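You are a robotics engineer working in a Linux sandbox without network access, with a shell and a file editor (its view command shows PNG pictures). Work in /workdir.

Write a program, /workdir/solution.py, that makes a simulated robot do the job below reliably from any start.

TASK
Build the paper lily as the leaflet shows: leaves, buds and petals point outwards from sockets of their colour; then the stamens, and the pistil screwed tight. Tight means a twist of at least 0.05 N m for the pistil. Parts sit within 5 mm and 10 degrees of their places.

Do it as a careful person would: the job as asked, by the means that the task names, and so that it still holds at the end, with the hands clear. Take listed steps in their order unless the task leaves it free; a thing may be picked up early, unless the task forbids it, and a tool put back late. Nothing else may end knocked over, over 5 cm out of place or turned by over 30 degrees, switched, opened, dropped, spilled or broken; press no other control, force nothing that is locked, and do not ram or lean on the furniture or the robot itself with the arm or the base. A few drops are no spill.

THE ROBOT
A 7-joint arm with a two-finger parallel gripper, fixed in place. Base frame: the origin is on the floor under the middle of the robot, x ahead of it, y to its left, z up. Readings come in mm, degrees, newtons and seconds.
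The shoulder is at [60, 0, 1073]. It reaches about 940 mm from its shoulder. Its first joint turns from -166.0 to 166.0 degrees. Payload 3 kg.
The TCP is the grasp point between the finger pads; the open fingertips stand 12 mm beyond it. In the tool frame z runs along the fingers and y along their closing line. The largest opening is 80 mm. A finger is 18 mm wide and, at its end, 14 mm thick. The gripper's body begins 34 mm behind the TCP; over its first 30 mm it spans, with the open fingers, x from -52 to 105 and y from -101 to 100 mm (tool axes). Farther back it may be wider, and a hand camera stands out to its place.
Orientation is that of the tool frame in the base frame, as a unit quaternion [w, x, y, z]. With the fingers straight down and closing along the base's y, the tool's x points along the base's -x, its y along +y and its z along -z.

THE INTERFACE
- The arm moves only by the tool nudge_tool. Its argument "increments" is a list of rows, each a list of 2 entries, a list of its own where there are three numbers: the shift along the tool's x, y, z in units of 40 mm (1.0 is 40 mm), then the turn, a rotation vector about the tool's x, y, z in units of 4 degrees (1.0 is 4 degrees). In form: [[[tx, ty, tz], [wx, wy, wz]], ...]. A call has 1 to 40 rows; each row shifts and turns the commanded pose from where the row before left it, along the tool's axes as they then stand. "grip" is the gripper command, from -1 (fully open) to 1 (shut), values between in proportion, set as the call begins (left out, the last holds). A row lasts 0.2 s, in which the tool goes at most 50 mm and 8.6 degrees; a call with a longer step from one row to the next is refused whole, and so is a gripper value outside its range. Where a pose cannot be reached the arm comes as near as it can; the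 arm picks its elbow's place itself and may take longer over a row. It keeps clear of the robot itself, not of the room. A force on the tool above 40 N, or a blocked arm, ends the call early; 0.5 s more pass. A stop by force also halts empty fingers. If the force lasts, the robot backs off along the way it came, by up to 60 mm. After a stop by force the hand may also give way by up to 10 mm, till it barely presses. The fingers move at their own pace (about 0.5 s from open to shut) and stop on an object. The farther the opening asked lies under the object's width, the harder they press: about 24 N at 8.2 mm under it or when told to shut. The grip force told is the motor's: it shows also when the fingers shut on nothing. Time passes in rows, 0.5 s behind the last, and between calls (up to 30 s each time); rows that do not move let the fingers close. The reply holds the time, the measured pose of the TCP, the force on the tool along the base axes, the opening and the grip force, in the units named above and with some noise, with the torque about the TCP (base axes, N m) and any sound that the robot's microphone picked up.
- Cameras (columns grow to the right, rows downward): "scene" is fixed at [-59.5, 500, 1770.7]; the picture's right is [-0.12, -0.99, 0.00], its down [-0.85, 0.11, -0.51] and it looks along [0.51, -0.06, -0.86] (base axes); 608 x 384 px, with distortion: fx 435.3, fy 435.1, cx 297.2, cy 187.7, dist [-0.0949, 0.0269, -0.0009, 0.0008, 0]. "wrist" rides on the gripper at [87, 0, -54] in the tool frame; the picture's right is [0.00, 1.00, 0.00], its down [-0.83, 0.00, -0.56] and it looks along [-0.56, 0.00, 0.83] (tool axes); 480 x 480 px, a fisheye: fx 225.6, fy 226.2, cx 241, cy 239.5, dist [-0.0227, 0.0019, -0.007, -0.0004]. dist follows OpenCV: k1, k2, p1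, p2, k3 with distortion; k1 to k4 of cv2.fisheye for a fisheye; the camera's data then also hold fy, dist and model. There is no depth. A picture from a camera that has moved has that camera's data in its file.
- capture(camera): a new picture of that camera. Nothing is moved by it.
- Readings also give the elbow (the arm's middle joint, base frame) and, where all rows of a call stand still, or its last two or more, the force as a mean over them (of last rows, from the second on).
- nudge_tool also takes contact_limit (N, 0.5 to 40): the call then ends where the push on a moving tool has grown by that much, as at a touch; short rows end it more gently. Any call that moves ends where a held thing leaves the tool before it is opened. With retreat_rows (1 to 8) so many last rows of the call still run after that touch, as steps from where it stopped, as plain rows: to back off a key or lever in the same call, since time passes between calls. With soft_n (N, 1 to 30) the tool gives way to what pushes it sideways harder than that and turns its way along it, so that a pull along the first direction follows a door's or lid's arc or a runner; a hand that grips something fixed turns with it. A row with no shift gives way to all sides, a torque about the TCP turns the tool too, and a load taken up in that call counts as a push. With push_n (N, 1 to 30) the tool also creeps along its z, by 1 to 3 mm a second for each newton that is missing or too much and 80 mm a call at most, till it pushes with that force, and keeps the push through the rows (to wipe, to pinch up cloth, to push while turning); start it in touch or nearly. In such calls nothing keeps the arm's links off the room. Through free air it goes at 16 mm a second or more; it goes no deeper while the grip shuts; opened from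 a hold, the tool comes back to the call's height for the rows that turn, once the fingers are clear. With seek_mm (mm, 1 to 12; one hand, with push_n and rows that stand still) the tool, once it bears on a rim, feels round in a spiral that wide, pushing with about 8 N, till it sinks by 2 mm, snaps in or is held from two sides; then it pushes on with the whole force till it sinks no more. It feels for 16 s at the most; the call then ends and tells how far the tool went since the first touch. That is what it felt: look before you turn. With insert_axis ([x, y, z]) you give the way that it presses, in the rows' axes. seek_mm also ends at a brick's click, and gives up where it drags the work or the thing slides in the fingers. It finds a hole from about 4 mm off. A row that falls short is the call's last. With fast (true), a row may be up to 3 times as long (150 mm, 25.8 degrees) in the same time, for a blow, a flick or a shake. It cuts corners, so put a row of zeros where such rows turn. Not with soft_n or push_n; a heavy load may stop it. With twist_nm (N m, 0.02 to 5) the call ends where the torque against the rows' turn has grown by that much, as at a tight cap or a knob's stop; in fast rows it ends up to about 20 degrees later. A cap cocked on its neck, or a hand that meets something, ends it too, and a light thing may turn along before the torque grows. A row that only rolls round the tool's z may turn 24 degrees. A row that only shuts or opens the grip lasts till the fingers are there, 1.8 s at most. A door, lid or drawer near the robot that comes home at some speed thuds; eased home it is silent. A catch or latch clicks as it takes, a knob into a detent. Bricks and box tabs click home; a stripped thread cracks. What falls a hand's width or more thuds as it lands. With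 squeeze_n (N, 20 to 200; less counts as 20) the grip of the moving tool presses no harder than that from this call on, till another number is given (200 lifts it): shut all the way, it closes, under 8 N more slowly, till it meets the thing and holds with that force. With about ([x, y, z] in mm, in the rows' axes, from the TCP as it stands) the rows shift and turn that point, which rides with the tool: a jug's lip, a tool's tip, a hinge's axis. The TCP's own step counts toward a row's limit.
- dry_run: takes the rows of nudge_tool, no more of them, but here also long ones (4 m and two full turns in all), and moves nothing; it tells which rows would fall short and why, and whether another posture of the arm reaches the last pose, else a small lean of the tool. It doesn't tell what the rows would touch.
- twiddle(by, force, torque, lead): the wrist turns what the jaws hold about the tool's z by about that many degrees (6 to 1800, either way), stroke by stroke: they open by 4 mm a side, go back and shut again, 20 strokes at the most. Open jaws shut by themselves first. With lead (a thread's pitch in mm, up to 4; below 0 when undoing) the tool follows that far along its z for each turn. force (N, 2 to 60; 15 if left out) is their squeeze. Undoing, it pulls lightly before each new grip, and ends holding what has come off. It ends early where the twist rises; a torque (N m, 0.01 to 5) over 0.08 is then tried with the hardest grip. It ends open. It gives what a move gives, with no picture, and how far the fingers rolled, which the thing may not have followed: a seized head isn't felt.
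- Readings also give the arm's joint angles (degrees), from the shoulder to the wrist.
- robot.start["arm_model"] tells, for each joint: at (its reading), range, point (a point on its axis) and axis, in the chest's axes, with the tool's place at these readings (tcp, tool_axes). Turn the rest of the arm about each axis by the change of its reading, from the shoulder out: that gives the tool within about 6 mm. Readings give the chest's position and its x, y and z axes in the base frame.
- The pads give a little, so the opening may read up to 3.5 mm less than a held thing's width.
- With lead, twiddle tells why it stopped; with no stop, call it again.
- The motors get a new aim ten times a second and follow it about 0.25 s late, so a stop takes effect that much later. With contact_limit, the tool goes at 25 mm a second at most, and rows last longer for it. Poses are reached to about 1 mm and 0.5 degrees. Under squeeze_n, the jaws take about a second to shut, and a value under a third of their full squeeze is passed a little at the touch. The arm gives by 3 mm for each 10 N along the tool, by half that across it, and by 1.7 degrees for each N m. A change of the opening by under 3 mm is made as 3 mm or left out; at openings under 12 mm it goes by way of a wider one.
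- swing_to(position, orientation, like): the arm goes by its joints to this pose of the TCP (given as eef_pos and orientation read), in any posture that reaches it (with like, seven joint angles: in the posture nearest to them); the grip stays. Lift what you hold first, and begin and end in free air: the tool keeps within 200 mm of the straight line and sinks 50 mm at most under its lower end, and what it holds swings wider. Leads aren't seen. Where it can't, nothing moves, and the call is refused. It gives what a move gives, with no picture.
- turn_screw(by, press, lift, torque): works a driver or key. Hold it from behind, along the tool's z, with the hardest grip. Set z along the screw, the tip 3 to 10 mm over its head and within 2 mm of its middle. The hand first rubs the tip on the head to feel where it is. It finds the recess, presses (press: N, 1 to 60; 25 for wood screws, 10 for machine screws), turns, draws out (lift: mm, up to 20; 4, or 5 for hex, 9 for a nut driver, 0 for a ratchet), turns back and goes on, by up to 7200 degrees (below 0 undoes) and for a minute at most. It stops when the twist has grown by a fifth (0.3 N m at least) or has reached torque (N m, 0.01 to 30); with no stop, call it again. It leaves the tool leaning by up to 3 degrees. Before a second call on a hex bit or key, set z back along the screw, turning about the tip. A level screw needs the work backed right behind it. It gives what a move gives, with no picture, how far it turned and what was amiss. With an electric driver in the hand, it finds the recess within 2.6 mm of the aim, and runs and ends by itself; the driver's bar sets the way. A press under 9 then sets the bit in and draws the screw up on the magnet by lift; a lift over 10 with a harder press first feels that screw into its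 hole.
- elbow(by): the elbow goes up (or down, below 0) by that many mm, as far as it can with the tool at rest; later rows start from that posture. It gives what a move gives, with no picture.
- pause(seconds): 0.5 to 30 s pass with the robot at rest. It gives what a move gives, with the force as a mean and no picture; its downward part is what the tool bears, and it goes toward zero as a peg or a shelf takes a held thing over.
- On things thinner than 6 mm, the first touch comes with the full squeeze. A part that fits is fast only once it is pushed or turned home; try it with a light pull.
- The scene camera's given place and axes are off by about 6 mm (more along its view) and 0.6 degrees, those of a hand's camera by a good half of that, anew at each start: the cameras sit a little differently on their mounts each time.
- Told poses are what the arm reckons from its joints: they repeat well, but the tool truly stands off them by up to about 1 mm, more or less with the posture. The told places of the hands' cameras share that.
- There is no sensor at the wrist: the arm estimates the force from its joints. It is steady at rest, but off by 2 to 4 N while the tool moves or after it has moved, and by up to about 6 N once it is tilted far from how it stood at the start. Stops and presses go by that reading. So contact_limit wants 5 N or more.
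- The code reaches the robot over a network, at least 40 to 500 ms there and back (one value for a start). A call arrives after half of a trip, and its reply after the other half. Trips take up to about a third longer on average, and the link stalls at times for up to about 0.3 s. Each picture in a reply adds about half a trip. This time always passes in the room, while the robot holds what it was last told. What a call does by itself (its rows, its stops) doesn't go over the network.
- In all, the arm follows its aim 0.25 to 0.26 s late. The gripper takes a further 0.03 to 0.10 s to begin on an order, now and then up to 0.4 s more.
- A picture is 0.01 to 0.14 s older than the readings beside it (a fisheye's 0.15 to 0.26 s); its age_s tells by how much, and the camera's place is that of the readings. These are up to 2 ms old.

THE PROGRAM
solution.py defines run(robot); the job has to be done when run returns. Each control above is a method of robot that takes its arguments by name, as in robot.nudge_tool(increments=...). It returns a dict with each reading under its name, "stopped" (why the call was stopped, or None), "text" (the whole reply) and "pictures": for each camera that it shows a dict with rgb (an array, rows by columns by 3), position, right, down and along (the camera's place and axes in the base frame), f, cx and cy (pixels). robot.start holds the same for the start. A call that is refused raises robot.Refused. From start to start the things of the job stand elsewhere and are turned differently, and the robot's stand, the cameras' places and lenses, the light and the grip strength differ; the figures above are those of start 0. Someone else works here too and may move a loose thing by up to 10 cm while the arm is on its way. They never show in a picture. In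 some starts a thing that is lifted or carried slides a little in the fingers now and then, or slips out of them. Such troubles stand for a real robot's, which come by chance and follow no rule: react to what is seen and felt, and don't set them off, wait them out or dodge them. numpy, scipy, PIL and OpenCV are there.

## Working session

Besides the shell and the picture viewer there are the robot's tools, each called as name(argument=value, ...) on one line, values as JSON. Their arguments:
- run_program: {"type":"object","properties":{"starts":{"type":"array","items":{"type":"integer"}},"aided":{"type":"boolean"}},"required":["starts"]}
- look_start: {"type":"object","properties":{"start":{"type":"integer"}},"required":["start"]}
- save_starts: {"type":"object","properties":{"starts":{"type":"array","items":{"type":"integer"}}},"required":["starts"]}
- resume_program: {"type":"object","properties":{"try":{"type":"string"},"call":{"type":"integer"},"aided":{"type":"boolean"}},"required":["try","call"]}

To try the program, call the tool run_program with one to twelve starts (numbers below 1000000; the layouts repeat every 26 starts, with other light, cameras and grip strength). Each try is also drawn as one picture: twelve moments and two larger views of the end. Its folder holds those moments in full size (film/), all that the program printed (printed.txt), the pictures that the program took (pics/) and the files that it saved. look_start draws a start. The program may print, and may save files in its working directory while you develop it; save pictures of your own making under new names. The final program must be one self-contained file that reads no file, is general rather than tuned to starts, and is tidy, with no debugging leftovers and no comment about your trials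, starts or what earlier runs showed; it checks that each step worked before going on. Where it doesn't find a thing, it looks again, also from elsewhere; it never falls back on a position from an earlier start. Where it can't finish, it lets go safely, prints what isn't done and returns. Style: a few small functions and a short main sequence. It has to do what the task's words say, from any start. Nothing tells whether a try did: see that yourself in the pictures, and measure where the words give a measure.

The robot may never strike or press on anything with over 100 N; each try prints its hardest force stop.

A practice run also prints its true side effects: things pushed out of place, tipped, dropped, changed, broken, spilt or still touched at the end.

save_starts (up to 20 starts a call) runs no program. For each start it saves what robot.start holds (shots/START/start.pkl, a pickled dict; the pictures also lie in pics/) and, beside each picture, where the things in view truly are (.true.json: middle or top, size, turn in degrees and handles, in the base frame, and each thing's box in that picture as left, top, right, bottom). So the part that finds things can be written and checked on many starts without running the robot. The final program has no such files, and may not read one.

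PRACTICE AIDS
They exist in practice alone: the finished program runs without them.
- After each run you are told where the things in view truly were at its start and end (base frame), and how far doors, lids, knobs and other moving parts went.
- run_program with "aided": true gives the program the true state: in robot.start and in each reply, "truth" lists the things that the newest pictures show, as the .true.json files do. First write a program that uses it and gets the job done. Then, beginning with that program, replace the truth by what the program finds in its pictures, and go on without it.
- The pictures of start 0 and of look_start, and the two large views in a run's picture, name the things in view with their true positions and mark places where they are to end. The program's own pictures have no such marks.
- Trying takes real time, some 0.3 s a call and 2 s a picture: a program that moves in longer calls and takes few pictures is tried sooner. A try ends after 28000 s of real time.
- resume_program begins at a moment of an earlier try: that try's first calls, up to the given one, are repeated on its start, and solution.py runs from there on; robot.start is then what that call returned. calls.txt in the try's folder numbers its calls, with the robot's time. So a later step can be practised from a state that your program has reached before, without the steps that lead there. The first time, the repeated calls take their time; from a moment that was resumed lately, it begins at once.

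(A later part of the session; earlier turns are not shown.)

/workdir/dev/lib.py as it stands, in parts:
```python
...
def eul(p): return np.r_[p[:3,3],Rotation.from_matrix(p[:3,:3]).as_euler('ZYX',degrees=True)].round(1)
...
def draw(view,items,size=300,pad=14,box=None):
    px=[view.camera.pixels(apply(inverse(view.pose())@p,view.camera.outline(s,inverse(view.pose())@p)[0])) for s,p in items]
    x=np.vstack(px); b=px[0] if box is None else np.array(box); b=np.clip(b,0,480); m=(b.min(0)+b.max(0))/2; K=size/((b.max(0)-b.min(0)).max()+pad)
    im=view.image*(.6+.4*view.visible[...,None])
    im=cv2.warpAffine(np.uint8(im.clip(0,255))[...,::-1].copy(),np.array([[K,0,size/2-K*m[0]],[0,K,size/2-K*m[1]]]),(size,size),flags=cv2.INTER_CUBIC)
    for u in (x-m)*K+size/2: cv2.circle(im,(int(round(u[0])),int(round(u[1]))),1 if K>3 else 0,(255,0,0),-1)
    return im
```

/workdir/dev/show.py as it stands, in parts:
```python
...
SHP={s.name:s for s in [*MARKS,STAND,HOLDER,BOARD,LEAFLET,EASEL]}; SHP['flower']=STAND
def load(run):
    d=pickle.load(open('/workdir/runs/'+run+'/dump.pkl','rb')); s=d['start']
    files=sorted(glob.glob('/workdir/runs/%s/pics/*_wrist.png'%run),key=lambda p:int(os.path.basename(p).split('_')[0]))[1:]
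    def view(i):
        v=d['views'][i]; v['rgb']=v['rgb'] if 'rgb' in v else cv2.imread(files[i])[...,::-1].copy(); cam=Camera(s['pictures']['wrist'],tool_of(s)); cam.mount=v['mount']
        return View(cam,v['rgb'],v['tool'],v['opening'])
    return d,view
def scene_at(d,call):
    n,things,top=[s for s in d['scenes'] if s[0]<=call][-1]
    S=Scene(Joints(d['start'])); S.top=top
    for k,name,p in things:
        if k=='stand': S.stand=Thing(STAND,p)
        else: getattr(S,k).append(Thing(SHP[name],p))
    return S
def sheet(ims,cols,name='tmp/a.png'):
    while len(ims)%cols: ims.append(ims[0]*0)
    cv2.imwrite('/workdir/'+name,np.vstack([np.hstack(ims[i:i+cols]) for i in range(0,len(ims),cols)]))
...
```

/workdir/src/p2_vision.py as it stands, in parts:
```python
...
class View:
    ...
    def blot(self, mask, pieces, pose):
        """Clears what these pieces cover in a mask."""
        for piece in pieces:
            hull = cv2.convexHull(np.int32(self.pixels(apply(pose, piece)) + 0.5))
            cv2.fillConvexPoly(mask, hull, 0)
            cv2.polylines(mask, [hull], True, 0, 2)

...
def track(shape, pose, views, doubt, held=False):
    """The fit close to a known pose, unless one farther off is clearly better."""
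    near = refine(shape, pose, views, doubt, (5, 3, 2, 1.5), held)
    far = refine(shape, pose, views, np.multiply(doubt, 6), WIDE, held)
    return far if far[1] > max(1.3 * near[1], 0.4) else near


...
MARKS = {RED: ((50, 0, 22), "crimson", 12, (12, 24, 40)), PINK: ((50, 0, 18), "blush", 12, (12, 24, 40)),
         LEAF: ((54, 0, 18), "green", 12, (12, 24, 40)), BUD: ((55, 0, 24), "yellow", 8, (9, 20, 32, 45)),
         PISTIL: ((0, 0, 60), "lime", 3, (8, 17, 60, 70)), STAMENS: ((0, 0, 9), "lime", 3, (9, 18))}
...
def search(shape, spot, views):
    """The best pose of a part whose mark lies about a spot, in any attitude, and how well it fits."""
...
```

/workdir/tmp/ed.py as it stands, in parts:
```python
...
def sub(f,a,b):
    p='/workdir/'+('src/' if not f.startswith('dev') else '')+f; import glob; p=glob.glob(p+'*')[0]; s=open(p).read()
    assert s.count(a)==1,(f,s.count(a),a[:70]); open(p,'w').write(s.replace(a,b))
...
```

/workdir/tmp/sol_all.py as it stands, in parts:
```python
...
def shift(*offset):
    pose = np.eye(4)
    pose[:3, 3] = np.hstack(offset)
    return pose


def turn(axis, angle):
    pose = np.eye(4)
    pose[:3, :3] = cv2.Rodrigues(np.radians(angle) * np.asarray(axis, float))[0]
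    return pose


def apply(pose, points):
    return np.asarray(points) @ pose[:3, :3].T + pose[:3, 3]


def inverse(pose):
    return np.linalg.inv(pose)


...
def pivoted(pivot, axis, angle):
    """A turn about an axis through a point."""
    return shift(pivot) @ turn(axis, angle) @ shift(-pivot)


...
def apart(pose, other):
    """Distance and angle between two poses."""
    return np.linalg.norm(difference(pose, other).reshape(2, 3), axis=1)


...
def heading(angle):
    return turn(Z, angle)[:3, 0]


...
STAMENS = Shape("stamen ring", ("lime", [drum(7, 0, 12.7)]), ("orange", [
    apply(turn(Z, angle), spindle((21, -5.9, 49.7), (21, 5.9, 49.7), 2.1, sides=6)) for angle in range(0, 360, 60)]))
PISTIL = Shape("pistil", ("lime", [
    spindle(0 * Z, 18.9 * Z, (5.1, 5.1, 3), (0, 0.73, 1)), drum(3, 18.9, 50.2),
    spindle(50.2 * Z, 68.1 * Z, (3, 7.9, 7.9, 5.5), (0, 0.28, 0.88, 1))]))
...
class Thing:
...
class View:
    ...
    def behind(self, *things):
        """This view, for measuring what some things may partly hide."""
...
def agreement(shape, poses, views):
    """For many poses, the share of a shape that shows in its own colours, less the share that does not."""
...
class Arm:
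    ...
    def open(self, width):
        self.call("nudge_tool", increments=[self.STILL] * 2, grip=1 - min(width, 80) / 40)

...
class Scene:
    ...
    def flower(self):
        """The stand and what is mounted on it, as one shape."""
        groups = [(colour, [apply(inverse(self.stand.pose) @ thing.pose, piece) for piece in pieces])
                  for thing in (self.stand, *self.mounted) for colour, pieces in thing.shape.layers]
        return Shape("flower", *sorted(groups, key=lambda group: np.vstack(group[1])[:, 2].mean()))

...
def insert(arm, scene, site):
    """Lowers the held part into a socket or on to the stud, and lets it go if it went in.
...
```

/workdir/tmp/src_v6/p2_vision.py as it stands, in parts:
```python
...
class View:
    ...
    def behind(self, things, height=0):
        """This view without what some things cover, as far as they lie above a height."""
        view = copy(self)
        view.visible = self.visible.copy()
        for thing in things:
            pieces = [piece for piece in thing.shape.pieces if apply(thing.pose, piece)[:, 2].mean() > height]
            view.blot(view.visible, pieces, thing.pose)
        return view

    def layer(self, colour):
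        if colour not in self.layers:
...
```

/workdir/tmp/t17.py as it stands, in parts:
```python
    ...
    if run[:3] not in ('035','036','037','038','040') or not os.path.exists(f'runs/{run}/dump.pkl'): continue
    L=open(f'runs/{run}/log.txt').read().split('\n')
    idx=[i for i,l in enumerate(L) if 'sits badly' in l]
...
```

View /workdir/tmp/a.png

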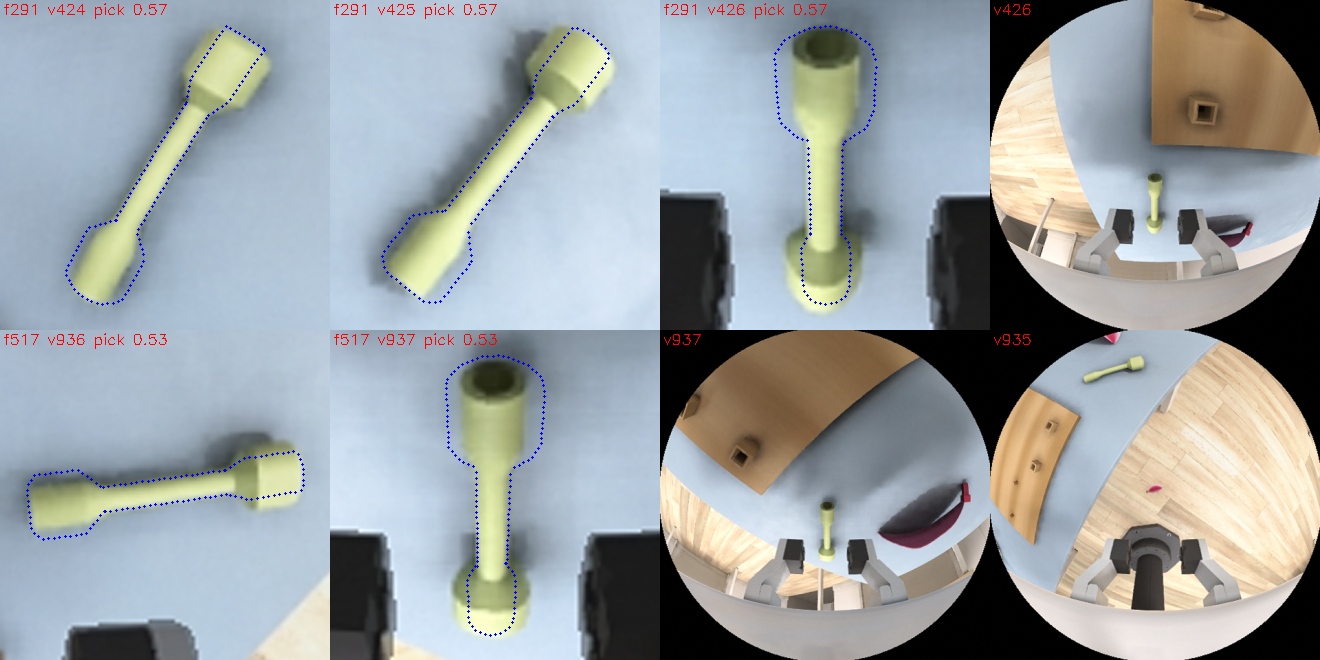

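```bash
cd /workdir && grep -n "^def \|^class \|^[A-Z]* = " src/p2_vision.py; sed -n '/^def refine/,/^def find_table/p' src/p2_vision.py
```

```text
6:HUES = {"table": [(0.11, -0.13), (0.0, -0.13)], "white": [(0, 0), (-0.08, 0.04)],
12:COLOURS = {"table": {"table": 1}, "wood": {"wood": 1}, "stone": {"white": 1}, "crimson": {"red": 1},
20:def palette(colour):
29:def lookup(layer, pixels):
34:class Camera:
81:class View:
161:def align(scene, doubt, reaches):
186:WIDE = (16, 12, 8, 5, 3, 2, 1.5)  # reaches, in pixels, for an outline that may be far off
189:def refine(shape, pose, views, doubt=(6, 10), reaches=(6, 4, 3, 2, 1.5), held=False):
205:def track(shape, pose, views, doubt, held=False):
212:def calibrate(camera, views, stand=None):
228:def agreement(shape, poses, views):
245:MARKS = {RED: ((50, 0, 22), "crimson", 12, (12, 24, 40)), PINK: ((50, 0, 18), "blush", 12, (12, 24, 40)),
250:def absurdity(shape, pose):
255:def search(shape, spot, views):
283:CELL = 4
287:def plan_view(views, height, *colours):
299:def cell_of(points):
304:def footprint(points, margin):
313:def peak(values):
317:def scan(shape, contrast, yaws):
329:def nearest(views, spot, count=4):
337:def find_table(views):
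345:def find_furniture(views, top):
357:def find_stand(flower, views, area):
366:def find_holders(views, board):
376:def find_parts(shape, count, views, area, heights, known):
def refine(shape, pose, views, doubt=(6, 10), reaches=(6, 4, 3, 2, 1.5), held=False):
    """The pose near a given one that fits the views best, and how well it does.

    A held part's pose is in the tool frame, and it turns about the pads.
    """
    pivot = shift(7 * Z if held else pose[:3, 3])

    def moved(twist):
        return twisted(pivot, twist) @ inverse(pivot) @ pose

    def scene(twist):
        return [(view, shape, inverse(view.camera.mount if held else view.pose()) @ moved(twist)) for view in views]
    twist, quality = align(scene, np.repeat(doubt, 6 // len(doubt)), reaches)
    return moved(twist), quality


def track(shape, pose, views, doubt, held=False):
    """The fit close to a known pose, unless one farther off is clearly better."""
    near = refine(shape, pose, views, doubt, (5, 3, 2, 1.5), held)
    far = refine(shape, pose, views, np.multiply(doubt, 6), WIDE, held)
    return far if far[1] > max(1.3 * near[1], 0.4) else near


def calibrate(camera, views, stand=None):
    """Finds how the camera really sits, from the pads and, if given, from the stand."""
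    mount = camera.mount

    def scene(unknowns):
        moved = twisted(mount, unknowns[:6])
        seen = [(view, pads(view.opening), inverse(moved)) for view in views[:3]]
        return seen + [(view, STAND, inverse(view.pose(moved)) @ twisted(stand.pose, unknowns[6:]))
                       for view in views if stand]
    reaches = (5, 3, 2, 1.5, 1.5) if stand else WIDE
    unknowns, _ = align(scene, np.r_[4, 4, 4, 0.4, 0.4, 0.4, 4, 4, 1, 0.2, 0.2, 5], reaches)
    camera.mount = twisted(mount, unknowns[:6])
    if stand:
        stand.pose = twisted(stand.pose, unknowns[6:])


def agreement(shape, poses, views):
    """For many poses, the share of a shape that shows in its own colours, less the share that does not."""
    points, normals, colours = shape.probes
    total = 0
    for view in views:
        local = inverse(view.pose()) @ poses
        spots = points @ local[:, :3, :3].transpose(0, 2, 1) + local[:, None, :3, 3]
        pixels = view.camera.pixels(spots)
        facing = abs(np.einsum("pnd,pd->pn", normals @ local[:, :3, :3].transpose(0, 2, 1), spots[:, 0]))
        area = facing / np.linalg.norm(spots[:, :1], axis=2) * view.shows(spots, pixels)
        for colour in set(colours):
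            own = colours == colour
            total += (area[:, own] * (2 * lookup(view.layer(colour), pixels[:, own]) - 0.8)).sum(1)
    return total / len(views)


# What gives each part away: a patch's place on it, colour and size, and the heights at which it may be.
MARKS = {RED: ((50, 0, 22), "crimson", 12, (12, 24, 40)), PINK: ((50, 0, 18), "blush", 12, (12, 24, 40)),
         LEAF: ((54, 0, 18), "green", 12, (12, 24, 40)), BUD: ((55, 0, 24), "yellow", 8, (9, 20, 32, 45)),
         PISTIL: ((0, 0, 60), "lime", 3, (8, 17, 60, 70)), STAMENS: ((0, 0, 9), "lime", 3, (9, 18))}


def absurdity(shape, pose):
    """How much it speaks against a fit that it lies in the table."""
    return max(0, TABLE - 5 - apply(pose, shape.corners)[:, 2].min()) / 20


def search(shape, spot, views):
    """The best pose of a part whose mark lies about a spot, in any attitude, and how well it fits."""
    random, from_mark = np.random.default_rng(0), shift(np.negative(MARKS[shape][0]))
    attitudes = list(product(range(0, 360, 15), (-15, 15), range(0, 360, 30)))
    poses = np.tile(shift(spot), (len(attitudes), 1, 1))
    poses[:, :3, :3] = Rotation.from_euler("ZYX", attitudes, degrees=True).as_matrix()
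    poses = poses[np.argsort(-agreement(shape, poses @ from_mark, views))[:40]]
    for size in np.geomspace(1, 0.2, 9):
        trials = np.repeat(poses, 12, 0)
        noise = random.normal(size=(len(trials), 6)) * size * (np.arange(len(trials)) % 12 > 0)[:, None]
        trials[:, :3, :3] = Rotation.from_rotvec(noise[:, 3:] * 0.2).as_matrix() @ trials[:, :3, :3]
        trials[:, :3, 3] += noise[:, :3] * 4
        scores = agreement(shape, trials @ from_mark, views).reshape(-1, 12)
        poses = trials.reshape(-1, 12, 4, 4)[np.arange(len(scores)), scores.argmax(1)]
    starts = []
    for pose in poses[np.argsort(-scores.max(1))]:
        if len(starts) < 5 and all(apart(pose, other)[1] > 20 for other in starts):
            starts.append(pose)
    if shape in (STAMENS, PISTIL):
        starts += [shift(spot) @ turn(Z, yaw) for yaw in (0, 20, 40)]
    poses, qualities = zip(*(refine(shape, pose @ from_mark, views, reaches=(4, 3, 2, 1.5)) for pose in starts))
    qualities = np.subtract(qualities, [absurdity(shape, pose) for pose in poses])
    best = np.argmax(qualities + agreement(shape, np.array(poses), views))
    return poses[best], qualities[best]


# ---------------------------------------------------------------- the table from above

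CELL = 4
FLOOR_PLAN = np.moveaxis(np.mgrid[-352:1150:CELL, -1102:1100:CELL, 0:1][..., 0], 0, -1).astype(float)


def plan_view(views, height, *colours):
    """Maps of how much the views agree on each colour at a height above the table."""
    totals, weights = 0, 1e-12
    for view in views:
        points = apply(inverse(view.pose()), FLOOR_PLAN + (TABLE + height) * Z)
        pixels = view.camera.pixels(points)
        weight = lookup(view.visible, pixels) / (points ** 2).sum(-1) ** 1.5
        totals = totals + weight * [lookup(view.layer(colour) * view.unexplained, pixels) for colour in colours]
        weights = weights + weight
    return totals / weights


def cell_of(points):
    cells = np.int32((points - FLOOR_PLAN[0, 0])[..., :2] / CELL + 0.5)
    return tuple(np.clip(cells, 0, np.subtract(FLOOR_PLAN.shape[:2], 1)).T)


def footprint(points, margin):
    """The cells under the hull of some points, widened by a margin."""
    cells = np.zeros(FLOOR_PLAN.shape[:2], np.uint8)
    cv2.fillConvexPoly(cells, cv2.convexHull(np.int32((points - FLOOR_PLAN[0, 0])[:, 1::-1] / CELL + 0.5)), 1)
    if margin < 0:
        return ndimage.distance_transform_edt(cells) * CELL > -margin
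    return ndimage.distance_transform_edt(1 - cells) * CELL <= margin


def peak(values):
    return np.unravel_index(values.argmax(), values.shape)


def scan(shape, contrast, yaws):
    """The flat pose in which a shape's rim has most contrast inside and least outside."""
    best, centre = [], np.array([70, 70])
    for yaw in yaws:
        corners = apply(turn(Z, yaw), shape.corners) + FLOOR_PLAN[tuple(centre)]
        inner, body, outer = (1.0 * footprint(corners, margin)[:141, :141] for margin in (-16, 0, 16))
        scores = cv2.filter2D(contrast, -1, 2 * body - inner - outer, borderType=cv2.BORDER_CONSTANT)
        best.append((scores.max(), yaw, peak(scores)))
    _, yaw, cell = max(best)
    return shift(FLOOR_PLAN[cell] + TABLE * Z) @ turn(Z, yaw)


def nearest(views, spot, count=4):
    """The views that show a spot best."""
    def remoteness(view):
        hidden = 1 - lookup(view.visible, view.pixels(spot + box((-25, -25, 0), (25, 25, 0)))).mean()
        return np.linalg.norm(view.pose()[:3, 3] - spot) + 500 * hidden
    return sorted(views, key=remoteness)[:count]


def find_table(views):
```

```bash
cd /workdir && cat > tmp/e.py <<'EOF'
from ed import *
sub('p2_vision.py','''    if shape in (STAMENS, PISTIL):
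        starts += [shift(spot) @ turn(Z, yaw) for yaw in (0, 20, 40)]
''','''    if shape is PISTIL:  # its two ends look much alike
        starts += [pose @ pivoted(-26 * Z, X, 180) for pose in starts[:3]]
    if shape in (STAMENS, PISTIL):
        starts += [shift(spot) @ turn(Z, yaw) for yaw in (0, 20, 40)]
''')
EOF
cat tmp/ed.py; (cd tmp && python3 e.py); head -8 dev/lib.py
cat > tmp/t.py <<'EOF'
import sys; sys.path.insert(0,'dev')
from show import *
d,view=load('048_start20')
for f in (277,280,289,297,515):
    name,p0,p,vs,q,who=d['fits'][f]
    V=[view(i) for i in vs]
    pose,q2=search(PISTIL,apply(p,MARKS[PISTIL][0]),V)
    print(f,round(q,2),eul(p),'->',round(q2,2),eul(pose), apply(pose,PISTIL.corners)[:,2].min().round(1))
EOF
./py tmp/t.py; for a in "048_start20 820 824" "048_start15 865 870" "048_start15 912 917" "048_start19 778 783"; do W=150 ./lg $a; echo; done
```

```text
import re,sys
def sub(f,a,b):
    p='/workdir/'+('src/' if not f.startswith('dev') else '')+f; import glob; p=glob.glob(p+'*')[0]; s=open(p).read()
    assert s.count(a)==1,(f,s.count(a),a[:70]); open(p,'w').write(s.replace(a,b))
def fn(f,name,new):
    """replace a top-level def (or a method, if name starts with spaces)"""
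    import glob; p=glob.glob('/workdir/src/'+f+'*')[0]; s=open(p).read(); ind=name[:len(name)-len(name.lstrip())]
    m=re.search(r'^%sdef %s\(.*?(?=\n+%s\S|\n+\S|\Z)'%(ind,name.strip(),ind),s,re.S|re.M); assert m,name
    open(p,'w').write(s[:m.start()]+new.strip('\n')+s[m.end():]+('\n' if m.end()==len(s) else ''))
import sys,pickle,time,glob,os
src=''.join(open(f).read() for f in sorted(glob.glob('/workdir/src/p*.py')))
open('/workdir/tmp/sol_all.py','w').write(src)
exec(compile(src,'/workdir/tmp/sol_all.py','exec'))
from mont import mont
np.set_printoptions(linewidth=200,precision=2,suppress=True)
def eul(p): return np.r_[p[:3,3],Rotation.from_matrix(p[:3,:3]).as_euler('ZYX',degrees=True)].round(1)
def ypr(pos,*a):
277 0.64 [ 855.1 -153.   748.2 -137.1  -28.8   93.7] -> 0.94 [ 807.1 -104.7  744.5 -136.   -17.5  -86.9] 739.4
280 0.63 [ 855.2 -152.8  747.5 -137.6  -53.6   93.2] -> 0.91 [ 807.1 -104.6  744.7 -136.   -19.3  -87. ] 739.5
289 0.67 [ 855.2 -152.2  749.1 -140.5  -51.6   97.1] -> 0.95 [ 807.2 -104.3  744.9 -134.4   13.7  -87.6] 739.4
297 0.68 [ 855.7 -151.8  748.9 -134.9   -5.9   93.9] -> 0.93 [ 807.3 -104.1  745.  -135.4  -16.7  -87.5] 739.5
515 0.61 [ 830.6 -164.7  748.9    1.1  -19.3  -94.2] -> 0.89 [830.7 -96.7 744.6   1.2 -16.9  86. ] 739.6
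c820 f192 fit_held red petal v 178 q 0.43 (0.43 0.45) d -0.0 -0.0 -0.0 0.1 0.1 -0.2
c820 take_hold -> held-plan 0.2 -0.0 0.3 0.1 -0.1 -0.2
c820 insert stand(634.5 366.5 855.6 24.3 -0.0 0.0) gap 0.7
c823 f193 fit_held red petal v 179 q 0.45 (0.45 0.42) d -0.2 -0.0 -0.4 0.0 -0.4 -0.2
c823 f194 locate_seat flower v 179 q 0.28 (0.28 0.28) d -0.0 0.2 -0.0 -0.0 -0.0 -0.5
c823 TROUBLE the stand is not where it was
c823 free_hand 
c824 lay table1(183.8 489.6 753.9 37.7 24.0 0.0)

c866 f215 fit_held pink petal v 188 q 0.49 (0.49 0.54) d -0.7 0.0 -0.3 -0.1 -0.2 0.1
c866 take_hold -> held-plan -1.0 0.0 0.2 -0.1 -0.3 0.1
c866 insert stand(388.2 -480.1 849.1 140.8 0.1 0.0) gap 6.1
c869 f216 fit_held pink petal v 189 q 0.43 (0.43 0.45) d -0.6 0.0 0.2 0.1 1.2 0.1
c869 f217 locate_seat flower v 189 q 0.13 (0.13 0.14) d 0.2 0.3 0.0 -0.0 -0.0 0.4
c869 TROUBLE the stand is not where it was
c869 free_hand 
c870 lay table1(692.2 -352.7 754.1 -123.1 20.0 0.0)

c912 f223 fit_held pink petal v 198 q 0.46 (0.46 0.53) d -0.6 0.1 -0.3 -0.0 -0.0 0.3
c912 take_hold -> held-plan -0.7 0.1 -0.4 -0.0 0.5 0.3
c912 insert stand(388.1 -480.0 849.4 140.9 0.1 0.0) gap 5.4
c916 f224 fit_held pink petal v 199 q 0.39 (0.39 0.45) d -0.5 0.1 0.2 0.0 1.0 0.4
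c916 f225 locate_seat flower v 199 q 0.17 (0.17 0.20) d -0.3 0.5 0.0 -0.0 -0.0 0.2
c916 TROUBLE the stand is not where it was
c916 free_hand 
c917 lay table1(669.8 -345.6 754.1 -92.4 20.0 0.0)

c779 f188 fit_held pink petal v 163 q 0.50 (0.50 0.53) d -0.4 0.1 -0.4 -0.0 -0.1 0.3
c779 f189 board_stayed board v 162 q 0.53 d -0.2 -0.6 0.0 0.0 -0.0 -0.1
c779 f190 board_stayed board v 163 q 0.88 d 0.5 -1.0 0.0 -0.0 -0.0 -0.1
c779 board_stayed -> True [0.53 0.88]
c779 take_hold -> held-plan -0.6 0.1 -0.6 -0.0 -0.3 0.3
c779 insert stand(514.1 504.6 847.9 -105.0 -0.1 0.0) gap 6.5
c782 f191 fit_held pink petal v 164 q 0.36 (0.36 0.39) d -0.2 0.0 0.2 0.0 0.7 0.2
c782 f192 locate_seat flower v 164 q 0.13 (0.13 0.15) d -0.9 -0.3 0.0 0.0 0.0 0.1
c782 TROUBLE the stand is not where it was
c782 free_hand 
c783 lay table1(256.1 356.5 754.1 69.0 20.0 0.0)
```

```bash
cd /workdir && cat > tmp/t.py <<'EOF'
import sys; sys.path.insert(0,'dev')
from show import *
ims=[]
for run,c,f in (('048_start20',823,194),('048_start15',869,217),('048_start19',782,192)):
    d,view=load(run); name,p0,p,vs,q,who=d['fits'][f]; S=scene_at(d,c)
    v=view(vs[0]); ims.append(cv2.resize(d['views'][vs[0]]['rgb'][...,::-1],(420,420)))
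    ims.append(draw(v,[(S.flower(),p)],420,pad=4))
sheet(ims[0::2]+ims[1::2],3)
EOF
./py tmp/t.py; sed -n '/^class View/,/^WIDE/p' src/p2_vision.py
```

```text
class View:
    """A picture with the pose of the tool that took it."""

    def __init__(self, camera, rgb, tool, opening):
        self.camera, self.tool, self.opening = camera, tool, opening
        image = rgb * camera.gain
        self.image = np.where(rgb > 250, np.maximum(image, image[..., 1:2]), image)
        logs = np.log(cv2.GaussianBlur(self.image, (0, 0), 0.7) + 12)
        self.chroma = np.uint8(np.clip((logs[..., [2, 0]] - logs[..., 1:2]) * 50 + 64.5, 0, 127))
        self.layers = {"dark": np.clip((160 - self.image.mean(-1)) / 120, 0, 1)}
        self.unexplained = camera.open.copy()
        self.depth = np.full_like(camera.open, 9999)  # how far off the things are that are known to be in view

    @cached_property
    def visible(self):
        mask = self.camera.open.copy()
        self.blot(mask, screen(self.opening), self.tool)
        return mask

    def pose(self, mount=None):
        return self.tool @ (self.camera.mount if mount is None else mount)

    def pixels(self, points):
        return self.camera.pixels(apply(inverse(self.pose()), points))

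    def blot(self, mask, pieces, pose):
        """Clears what these pieces cover in a mask."""
        for piece in pieces:
            hull = cv2.convexHull(np.int32(self.pixels(apply(pose, piece)) + 0.5))
            cv2.fillConvexPoly(mask, hull, 0)
            cv2.polylines(mask, [hull], True, 0, 2)

    def behind(self, *things):
        """This view, for measuring what some things may partly hide."""
        points = apply(inverse(self.pose()), np.vstack([thing.skin for thing in things] + [-Z]))
        columns, rows = np.int32(self.camera.pixels(points) + 0.5).clip(0, len(self.depth) - 1).T
        view, depth = copy(self), np.full_like(self.depth, 9999)
        np.minimum.at(depth, (rows, columns), np.float32(np.linalg.norm(points, axis=1)))
        near = cv2.morphologyEx(np.where(depth < 70, depth, 9999), cv2.MORPH_OPEN, np.ones((21, 21)))  # without gaps
        view.depth = np.minimum(self.depth, cv2.erode(np.minimum(depth, near), np.ones((7, 7))))
        return view

    def shows(self, points, pixels):
        """How far points in the camera's frame are in plain view."""
        return lookup(self.visible, pixels) * (lookup(self.depth, pixels) > np.linalg.norm(points, axis=-1) - 6)

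    def layer(self, colour):
        if colour not in self.layers:
            self.layers[colour] = palette(colour)[self.chroma[..., 0], self.chroma[..., 1]]
        return self.layers[colour]

    def edges(self, shape, pose, reach):
        """For points on a shape's outline, the edge within reach: points, normals, edge pixels and weights."""
        points, normals, colours = self.camera.outline(shape, pose)
        pixels = self.camera.pixels(apply(pose, points))
        if len(points) and shape.name != "pads":
            keep = self.shows(apply(pose, points), pixels) > 0.99
            points, normals, colours, pixels = points[keep], normals[keep], colours[keep], pixels[keep]
        if not len(points):
            return points, normals, pixels, np.zeros(0)
        steps = np.arange(-reach - 2.5, reach + 2.6, 0.5)
        lines = pixels[:, None] + normals[:, None] * steps[:, None]
        image, likeness = lookup(self.image, lines), np.zeros(lines.shape[:2])
        for colour in set(colours):
            likeness[colours == colour] = lookup(self.layer(colour), lines[colours == colour])
        slope = np.linalg.norm(image[:, 6:-4] - image[:, 4:-6], axis=2)
        drop = np.clip((likeness[:, :-10] + likeness[:, 2:-8] - likeness[:, 8:-2] - likeness[:, 10:]) / 1.2, 0.02, 1)
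        merit = slope * drop * np.exp(-0.5 * (steps[5:-5] / reach) ** 2)
        rows, best = np.arange(len(points)), merit.argmax(1)
        for _ in range(2):
            best = np.clip(best, 1, slope.shape[1] - 2)
            before, top, after = (slope[rows, best + step] for step in (-1, 0, 1))
            bend = np.minimum(before - 2 * top + after, -1e-6)
            offset = steps[5:-5][best] + np.clip((before - after) / bend / 4, -1, 1)
            best = best + np.argmax([before, top, after], 0) - 1
        return points, normals, pixels + normals * offset[:, None], np.clip(merit.max(1) / 10, 0, 1)


# ---------------------------------------------------------------- fitting shapes to pictures

def align(scene, doubt, reaches):
    """Finds the unknowns with which the outlines lie on the edges, and the share of outline that does.

    scene(unknowns) lists (view, shape, pose in the camera); doubt tells how far each unknown may be from 0.
    """
    unknowns = np.zeros(len(doubt))
    for reach in reaches:
        found = [view.edges(shape, pose, reach) for view, shape, pose in scene(unknowns)]
        sure = np.concatenate([weights for *_, weights in found])
        share = np.concatenate([np.full(len(weights), 25 / max(len(weights), 25)) for *_, weights in found])

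        def misses(values):
            return np.concatenate([((view.camera.pixels(apply(pose, points)) - targets) * normals).sum(1)
                                   for (view, _, pose), (points, normals, targets, _) in zip(scene(values), found)])

        miss = misses(unknowns)
        slopes = np.transpose([misses(unknowns + step) - miss for step in np.diag(doubt) / 1000]) * 1000
        change, noise = np.zeros(len(doubt)), 0.25 * reach
        for _ in range(4):
            weighted = slopes.T * sure * share / (noise ** 2 + (miss + slopes @ change) ** 2)
            change = -np.linalg.solve(weighted @ slopes + np.eye(len(doubt)), weighted @ miss + unknowns / doubt)
        unknowns = unknowns + change * doubt
    return unknowns, (sure / (1 + misses(unknowns) ** 4)).sum() / max(len(sure), 30)


WIDE = (16, 12, 8, 5, 3, 2, 1.5)  # reaches, in pixels, for an outline that may be far off
```

View /workdir/tmp/a.png

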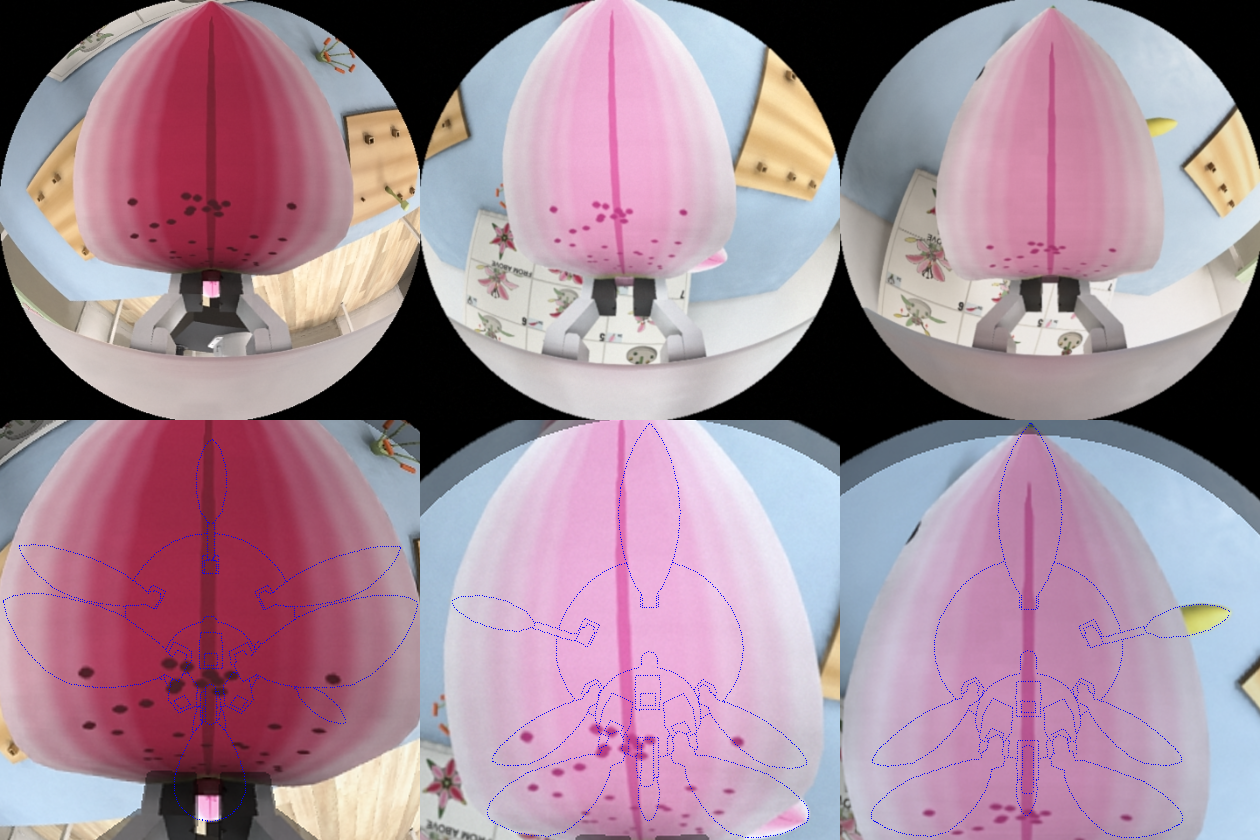

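```bash
cd /workdir && cat > tmp/t.py <<'EOF'
import sys; sys.path.insert(0,'dev')
from show import *
import re
rows=[]
for run in ('048_start20','048_start15','048_start19','048_start17','048_start21'):
    d,view=load(run)
    L=open(f'runs/{run}/log.txt').read().splitlines()
    for i,l in enumerate(L):
        m=re.match(r'c(\d+)\s+f(\d+) locate_seat flower v (\d+) q',re.sub(' +',' ',l))
        if not m: continue
        c,f,v=map(int,m.groups()); name,p0,p,vs,q,who=d['fits'][f]
        if q>0.5: continue
        S=scene_at(d,c); hn,_,hp,hv,hq,hw=d['fits'][f-1]
        V=view(v); V=V.behind(Thing(SHP[hn],V.tool@hp)); F=S.flower()
        a=agreement(F,np.array([p]+[shift(r*heading(s))@p for r in (25,70) for s in (0,120,240)]),[V])
        print(run[4:],c,hn[:4],round(q,2),np.round(a,3))
EOF
./py tmp/t.py | sort -k4 -n | head -40
```

```text
start15 869 pink 0.13 [-0.29 -0.33 -0.33 -0.34 -0.38 -0.31 -0.34]
start19 782 pink 0.13 [-0.27 -0.32 -0.34 -0.29 -0.33 -0.38 -0.35]
start15 916 pink 0.17 [-0.29 -0.32 -0.33 -0.34 -0.38 -0.33 -0.32]
start20 823 red  0.28 [-0.4  -0.41 -0.42 -0.4  -0.47 -0.47 -0.38]
start15 1320 red  0.47 [-0.28 -0.31 -0.29 -0.27 -0.32 -0.31 -0.3 ]
```

```bash
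cd /workdir && cat > tmp/e.py <<'EOF'
from ed import *
sub('p2_vision.py','''        view.depth = np.minimum(self.depth, cv2.erode(np.minimum(depth, near), np.ones((7, 7))))
''','''        for thing in things:
            lens = apply(inverse(thing.pose), self.pose()[:3, 3])
            self.blot(near, [piece for piece in thing.shape.pieces if np.linalg.norm(piece - lens, axis=1).max() < 60],
                      thing.pose)
        view.depth = np.minimum(self.depth, cv2.erode(np.minimum(depth, near), np.ones((7, 7))))
''')
EOF
(cd tmp && python3 e.py)
cat > tmp/t.py <<'EOF'
import sys; sys.path.insert(0,'dev')
from show import *
import re
ims=[]
for run in ('048_start20','048_start15','048_start19','048_start17','048_start21','048_start18'):
    d,view=load(run)
    L=open(f'runs/{run}/log.txt').read().splitlines()
    for i,l in enumerate(L):
        m=re.match(r'c(\d+)\s+f(\d+) locate_seat flower v (\d+) q',re.sub(' +',' ',l))
        if not m: continue
        c,f,v=map(int,m.groups()); name,p0,p,vs,q,who=d['fits'][f]
        S=scene_at(d,c); hn,_,hp,hv,hq,hw=d['fits'][f-1]
        if hn not in ('pink petal','red petal') or hv!=[v]: continue
        V=view(v); V=V.behind(Thing(SHP[hn],V.tool@hp)); F=S.flower()
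        p2,q2=track(F,p0,[V],(1, 1, 0.2, 0.02, 0.02, 1))
        a=agreement(F,np.array([p]+[shift(r*heading(s))@p for r in (25,70) for s in (0,120,240)]),[V])
        print(run[4:],c,hn[:4],round(q,2),round(q2,2),np.round(a,3),np.round(apart(p,p2),1))
        if q<0.3: ims.append(np.uint8(d['views'][v]['rgb'][...,::-1]*np.where(V.depth<100,0.4,1)[...,None]))
sheet([cv2.resize(i,(300,300)) for i in ims],4)
EOF
./py tmp/t.py | sort -k4 -n | head -24
```

```text
start15 869 pink 0.13 0.04 [-0.29 -0.33 -0.33 -0.34 -0.38 -0.31 -0.34] [0.5 0.2]
start19 782 pink 0.13 0.03 [-0.27 -0.32 -0.34 -0.29 -0.33 -0.38 -0.35] [0.9 0. ]
start15 916 pink 0.17 0.05 [-0.29 -0.32 -0.33 -0.34 -0.38 -0.33 -0.32] [0.7 0.2]
start20 823 red  0.28 0.01 [-0.4  -0.41 -0.42 -0.4  -0.47 -0.47 -0.38] [0.2 0.4]
start15 1320 red  0.47 0.05 [-0.28 -0.31 -0.29 -0.27 -0.32 -0.31 -0.3 ] [0.6 0.2]
start15 1332 red  0.53 0.05 [-0.27 -0.31 -0.3  -0.28 -0.32 -0.32 -0.3 ] [0.7 0.1]
start18 1017 red  0.61 0.61 [ 0.14 -0.19 -0.14 -0.16 -0.3  -0.27 -0.36] [0. 0.]
start18 1004 red  0.63 0.63 [ 0.13 -0.19 -0.14 -0.16 -0.3  -0.29 -0.37] [0. 0.]
start19 947 pink 0.65 0.08 [-0.29 -0.35 -0.38 -0.35 -0.32 -0.44 -0.35] [0.4 0.2]
start15 1016 pink 0.67 0.41 [ 0.23 -0.03  0.07 -0.03 -0.21 -0.22 -0.17] [0. 0.]
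start18 846 red  0.67 0.67 [ 0.21 -0.14 -0.29 -0.15 -0.27 -0.39 -0.3 ] [0. 0.]
start18 924 red  0.67 0.09 [-0.28 -0.34 -0.36 -0.36 -0.32 -0.39 -0.44] [0.3 0.1]
start19 1208 red  0.67 0.67 [ 0.05 -0.16 -0.22 -0.13 -0.28 -0.32 -0.33] [0. 0.]
start19 1222 red  0.67 0.67 [ 0.04 -0.18 -0.21 -0.14 -0.29 -0.33 -0.35] [0. 0.]
start18 833 red  0.68 0.68 [ 0.2  -0.16 -0.27 -0.15 -0.28 -0.39 -0.31] [0. 0.]
start15 1229 red  0.69 0.69 [ 0.01 -0.21 -0.22 -0.12 -0.3  -0.36 -0.27] [0. 0.]
start19 1094 red  0.69 0.69 [ 0.06 -0.24 -0.2  -0.27 -0.33 -0.33 -0.33] [0. 0.]
start19 1107 red  0.69 0.69 [ 0.07 -0.25 -0.21 -0.27 -0.33 -0.33 -0.3 ] [0. 0.]
start21 864 red  0.69 0.69 [ 0.12 -0.2  -0.13 -0.19 -0.29 -0.34 -0.44] [0. 0.]
start15 1109 red  0.7 0.7 [ 0.22 -0.16 -0.2  -0.18 -0.39 -0.35 -0.4 ] [0. 0.]
start15 1148 red  0.7 0.7 [ 0.22 -0.16 -0.2  -0.19 -0.38 -0.35 -0.41] [0. 0.]
start15 1242 red  0.7 0.7 [ 0.02 -0.21 -0.23 -0.12 -0.3  -0.37 -0.27] [0. 0.]
start17 873 red  0.7 0.7 [ 0.11 -0.14 -0.24 -0.24 -0.38 -0.35 -0.37] [0. 0.]
start19 1118 red  0.7 0.7 [ 0.07 -0.25 -0.21 -0.28 -0.33 -0.33 -0.3 ] [0. 0.]
```

View /workdir/tmp/a.png

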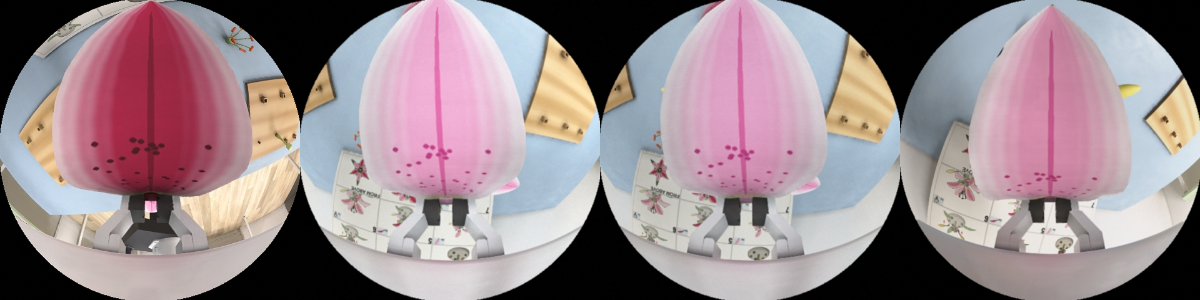

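```bash
cd /workdir && sed -i 's/V.tool@hp/hp/' tmp/t.py && ./py tmp/t.py | sort -k4 -n | head -14
```

```text
start15 869 pink 0.13 0.3 [ 0.   -0.01 -0.01 -0.   -0.03 -0.04  0.  ] [0.2 0. ]
start19 782 pink 0.13 0.98 [ 0.01 -0.   -0.01 -0.01 -0.01 -0.02 -0.04] [0.9 0.2]
start15 916 pink 0.17 0.4 [ 0.   -0.01 -0.01 -0.   -0.03 -0.04 -0.  ] [0.4 0. ]
start20 823 red  0.28 0.29 [ 0.02 -0.01 -0.01  0.02 -0.04 -0.06 -0.  ] [0.1 0.2]
start15 1320 red  0.47 0.81 [ 0.   -0.01 -0.    0.   -0.02 -0.03 -0.01] [0.3 0.2]
start15 1332 red  0.53 0.82 [ 0.01 -0.   -0.    0.   -0.02 -0.03 -0.01] [0.5 0.4]
start18 1017 red  0.61 0.61 [ 0.14 -0.19 -0.14 -0.16 -0.29 -0.27 -0.36] [0. 0.]
start18 1004 red  0.63 0.63 [ 0.13 -0.18 -0.14 -0.16 -0.29 -0.29 -0.37] [0. 0.]
start19 947 pink 0.65 0.71 [ 0.04  0.01 -0.02 -0.02 -0.03 -0.05 -0.06] [0.3 0.1]
start15 1016 pink 0.67 0.0 [ 0.    0.    0.    0.    0.   -0.01 -0.  ] [0.1 0.1]
start18 846 red  0.67 0.67 [ 0.21 -0.14 -0.29 -0.15 -0.27 -0.38 -0.3 ] [0. 0.]
start18 924 red  0.67 0.68 [ 0.03 -0.   -0.02 -0.03 -0.02 -0.05 -0.1 ] [0.1 0. ]
start19 1208 red  0.67 0.67 [ 0.05 -0.16 -0.22 -0.13 -0.28 -0.32 -0.33] [0. 0.]
start19 1222 red  0.67 0.67 [ 0.04 -0.18 -0.21 -0.14 -0.29 -0.33 -0.35] [0. 0.]
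```

View /workdir/tmp/a.png

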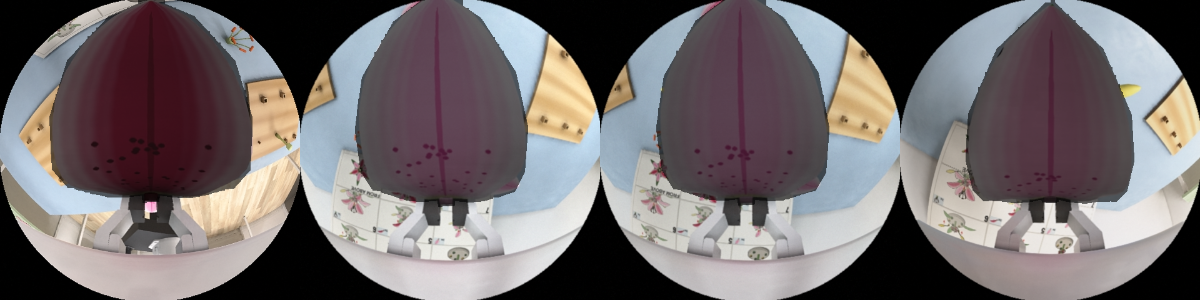

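```bash
cd /workdir && sed -i 's/if q<0.3: ims/if q2<0.5 and q>0.3: ims/' tmp/t.py && ./py tmp/t.py | sort -k5 -n | head -5; sed -n '/^def find_furniture/,/^def find_stand/p' src/p2_vision.py; W=150 ./lg 048_start15 1012 1050 | head -30
```

```text
start15 1016 pink 0.67 0.0 [ 0.    0.    0.    0.    0.   -0.01 -0.  ] [0.1 0.1]
start20 823 red  0.28 0.29 [ 0.02 -0.01 -0.01  0.02 -0.04 -0.06 -0.  ] [0.1 0.2]
start15 869 pink 0.13 0.3 [ 0.   -0.01 -0.01 -0.   -0.03 -0.04  0.  ] [0.2 0. ]
start15 916 pink 0.17 0.4 [ 0.   -0.01 -0.01 -0.   -0.03 -0.04 -0.  ] [0.4 0. ]
start18 1017 red  0.61 0.61 [ 0.14 -0.19 -0.14 -0.16 -0.29 -0.27 -0.36] [0. 0.]
def find_furniture(views, top):
    """The leaflet and the boards."""
    table, white = plan_view(views, 0, "table", "stone")
    leaflet, boards = Thing(EASEL, scan(LEAFLET, (white - table) * top, range(0, 180, 3))), []
    table, wood = plan_view(views, 10, "table", "wood")
    for _ in range(2):
        pose = scan(BOARD, (wood - table) * top, range(0, 180, 3))
        boards.append(Thing(BOARD, refine(BOARD, pose, nearest(views, pose[:3, 3]), FLAT)[0]))
        wood[footprint(boards[-1].skin, 0)] = 0
    return leaflet, boards


def find_stand(flower, views, area):
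c1013 f242 fit_held pink petal v 218 q 0.38 (0.38 0.41) d -0.1 0.0 -0.6 0.4 0.9 0.0
c1013 f243 board_stayed board v 217 q 0.50 d -0.4 0.7 0.0 -0.0 0.0 0.0
c1013 f244 board_stayed board v 218 q 0.64 d 1.7 -2.3 0.0 -0.0 0.0 -0.5
c1013 board_stayed -> True [0.5 0.64]
c1013 take_hold -> held-plan -0.0 0.0 -0.3 0.4 0.9 0.0
c1013 insert stand(388.1 -480.1 849.4 140.8 0.1 0.0) gap 6.3
c1016 f245 fit_held pink petal v 219 q 0.33 (0.33 0.39) d 0.0 0.1 0.0 0.6 0.1 0.2
c1016 f246 locate_seat flower v 219 q 0.67 (0.67 0.67) d -0.1 -0.1 0.0 0.0 0.0 0.1
c1019 f247 locate_seat stand v 219 220 q 0.65 d 0.1 -0.0 -0.2 0.0 0.0 -0.2
c1023 f248 fit_held pink petal v 221 q 0.38 d -0.2 0.1 -0.1 0.3 0.2 0.2
c1024 let_go off -0.1 -0.2 5.8 0.1 0.0 0.1
c1026 advance === pink petal m7 cpu134 313MB
c1032 f249 follow flower v 222 223 q 0.67 (0.67 0.68) d 0.3 0.2 -0.0 -0.0 -0.0 0.3
c1032 f250 find_again pink petal v 222 223 q 0.82 (0.82 0.83) d -0.0 0.8 0.0 -3.4 -2.9 0.3
c1032 inspect -> pink petal 388.1 -479.4 849.3 141.1 4.4 0.8 r540 low 95.1
c1032 advance === red petal m8 cpu135 313MB
c1039 f251 find_again red petal v 224 225 q 0.84 (0.84 0.84) d -0.1 1.6 4.5 0.0 1.9 -1.5
c1039 inspect -> red petal 234.5 -357.1 752.4 -100.3 18.7 -43.4 r441 low 0.0
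c1039 carry 15.2 r26l-12i holde(419.5 -244.0 761.7 135.0 0.0 0.1) gap 4.7
c1043 f252 check_holder holder v 226 q 0.36 d 0.6 0.1 -0.0 0.0 -0.0 -0.0
c1048 f253 pick red petal v 227 q 0.87 d -0.2 -0.4 -0.5 0.6 -1.1 0.3
c1048 f254 pick red petal v 224 225 227 q 0.83 d -0.2 -0.2 -0.5 0.6 -0.1 0.2
```

View /workdir/tmp/a.png

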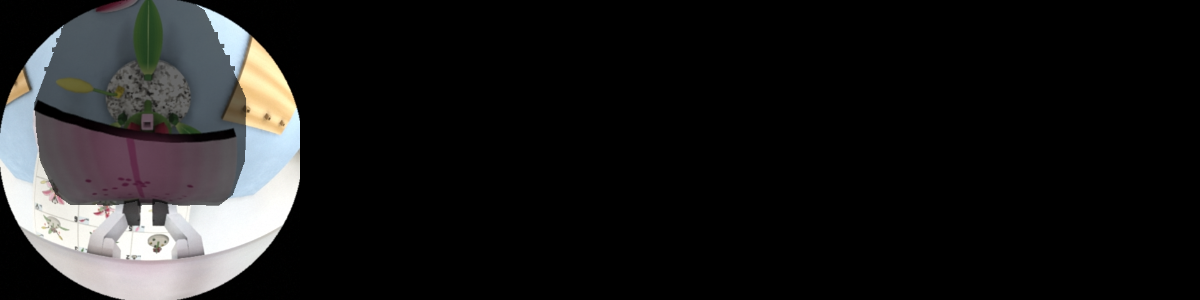

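```bash
cd /workdir && cat > tmp/e.py <<'EOF'
from ed import *
sub('p2_vision.py','''        for thing in things:
            lens = apply(inverse(thing.pose), self.pose()[:3, 3])
            self.blot(near, [piece for piece in thing.shape.pieces if np.linalg.norm(piece - lens, axis=1).max() < 60],
                      thing.pose)
''','')
EOF
(cd tmp && python3 e.py); ./py tmp/t.py | sort -k4 -n | head -12
```

```text
start15 869 pink 0.13 0.13 [-0.01 -0.03 -0.03 -0.01 -0.04 -0.08 -0.01] [0. 0.]
start19 782 pink 0.13 0.13 [-0.07 -0.08 -0.09 -0.14 -0.06 -0.07 -0.16] [0. 0.]
start15 916 pink 0.17 0.17 [-0.01 -0.02 -0.03 -0.02 -0.03 -0.11 -0.01] [0. 0.]
start20 823 red  0.28 0.28 [ 0.01 -0.01 -0.01  0.02 -0.04 -0.08 -0.  ] [0. 0.]
start15 1320 red  0.47 0.47 [-0.02 -0.01 -0.03 -0.02 -0.02 -0.04 -0.07] [0. 0.]
start15 1332 red  0.53 0.53 [-0.01 -0.01 -0.03 -0.02 -0.02 -0.03 -0.06] [0. 0.]
start18 1017 red  0.61 0.61 [ 0.14 -0.19 -0.14 -0.16 -0.29 -0.27 -0.36] [0. 0.]
start18 1004 red  0.63 0.63 [ 0.13 -0.18 -0.14 -0.16 -0.29 -0.29 -0.37] [0. 0.]
start19 947 pink 0.65 0.65 [ 0.04  0.   -0.02 -0.02 -0.03 -0.05 -0.08] [0. 0.]
start15 1016 pink 0.67 0.67 [ 0.15  0.03  0.01 -0.04 -0.05 -0.17 -0.08] [0. 0.]
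start18 846 red  0.67 0.67 [ 0.21 -0.14 -0.29 -0.15 -0.27 -0.38 -0.3 ] [0. 0.]
start18 924 red  0.67 0.67 [ 0.03 -0.   -0.01 -0.03 -0.02 -0.05 -0.1 ] [0. 0.]
```

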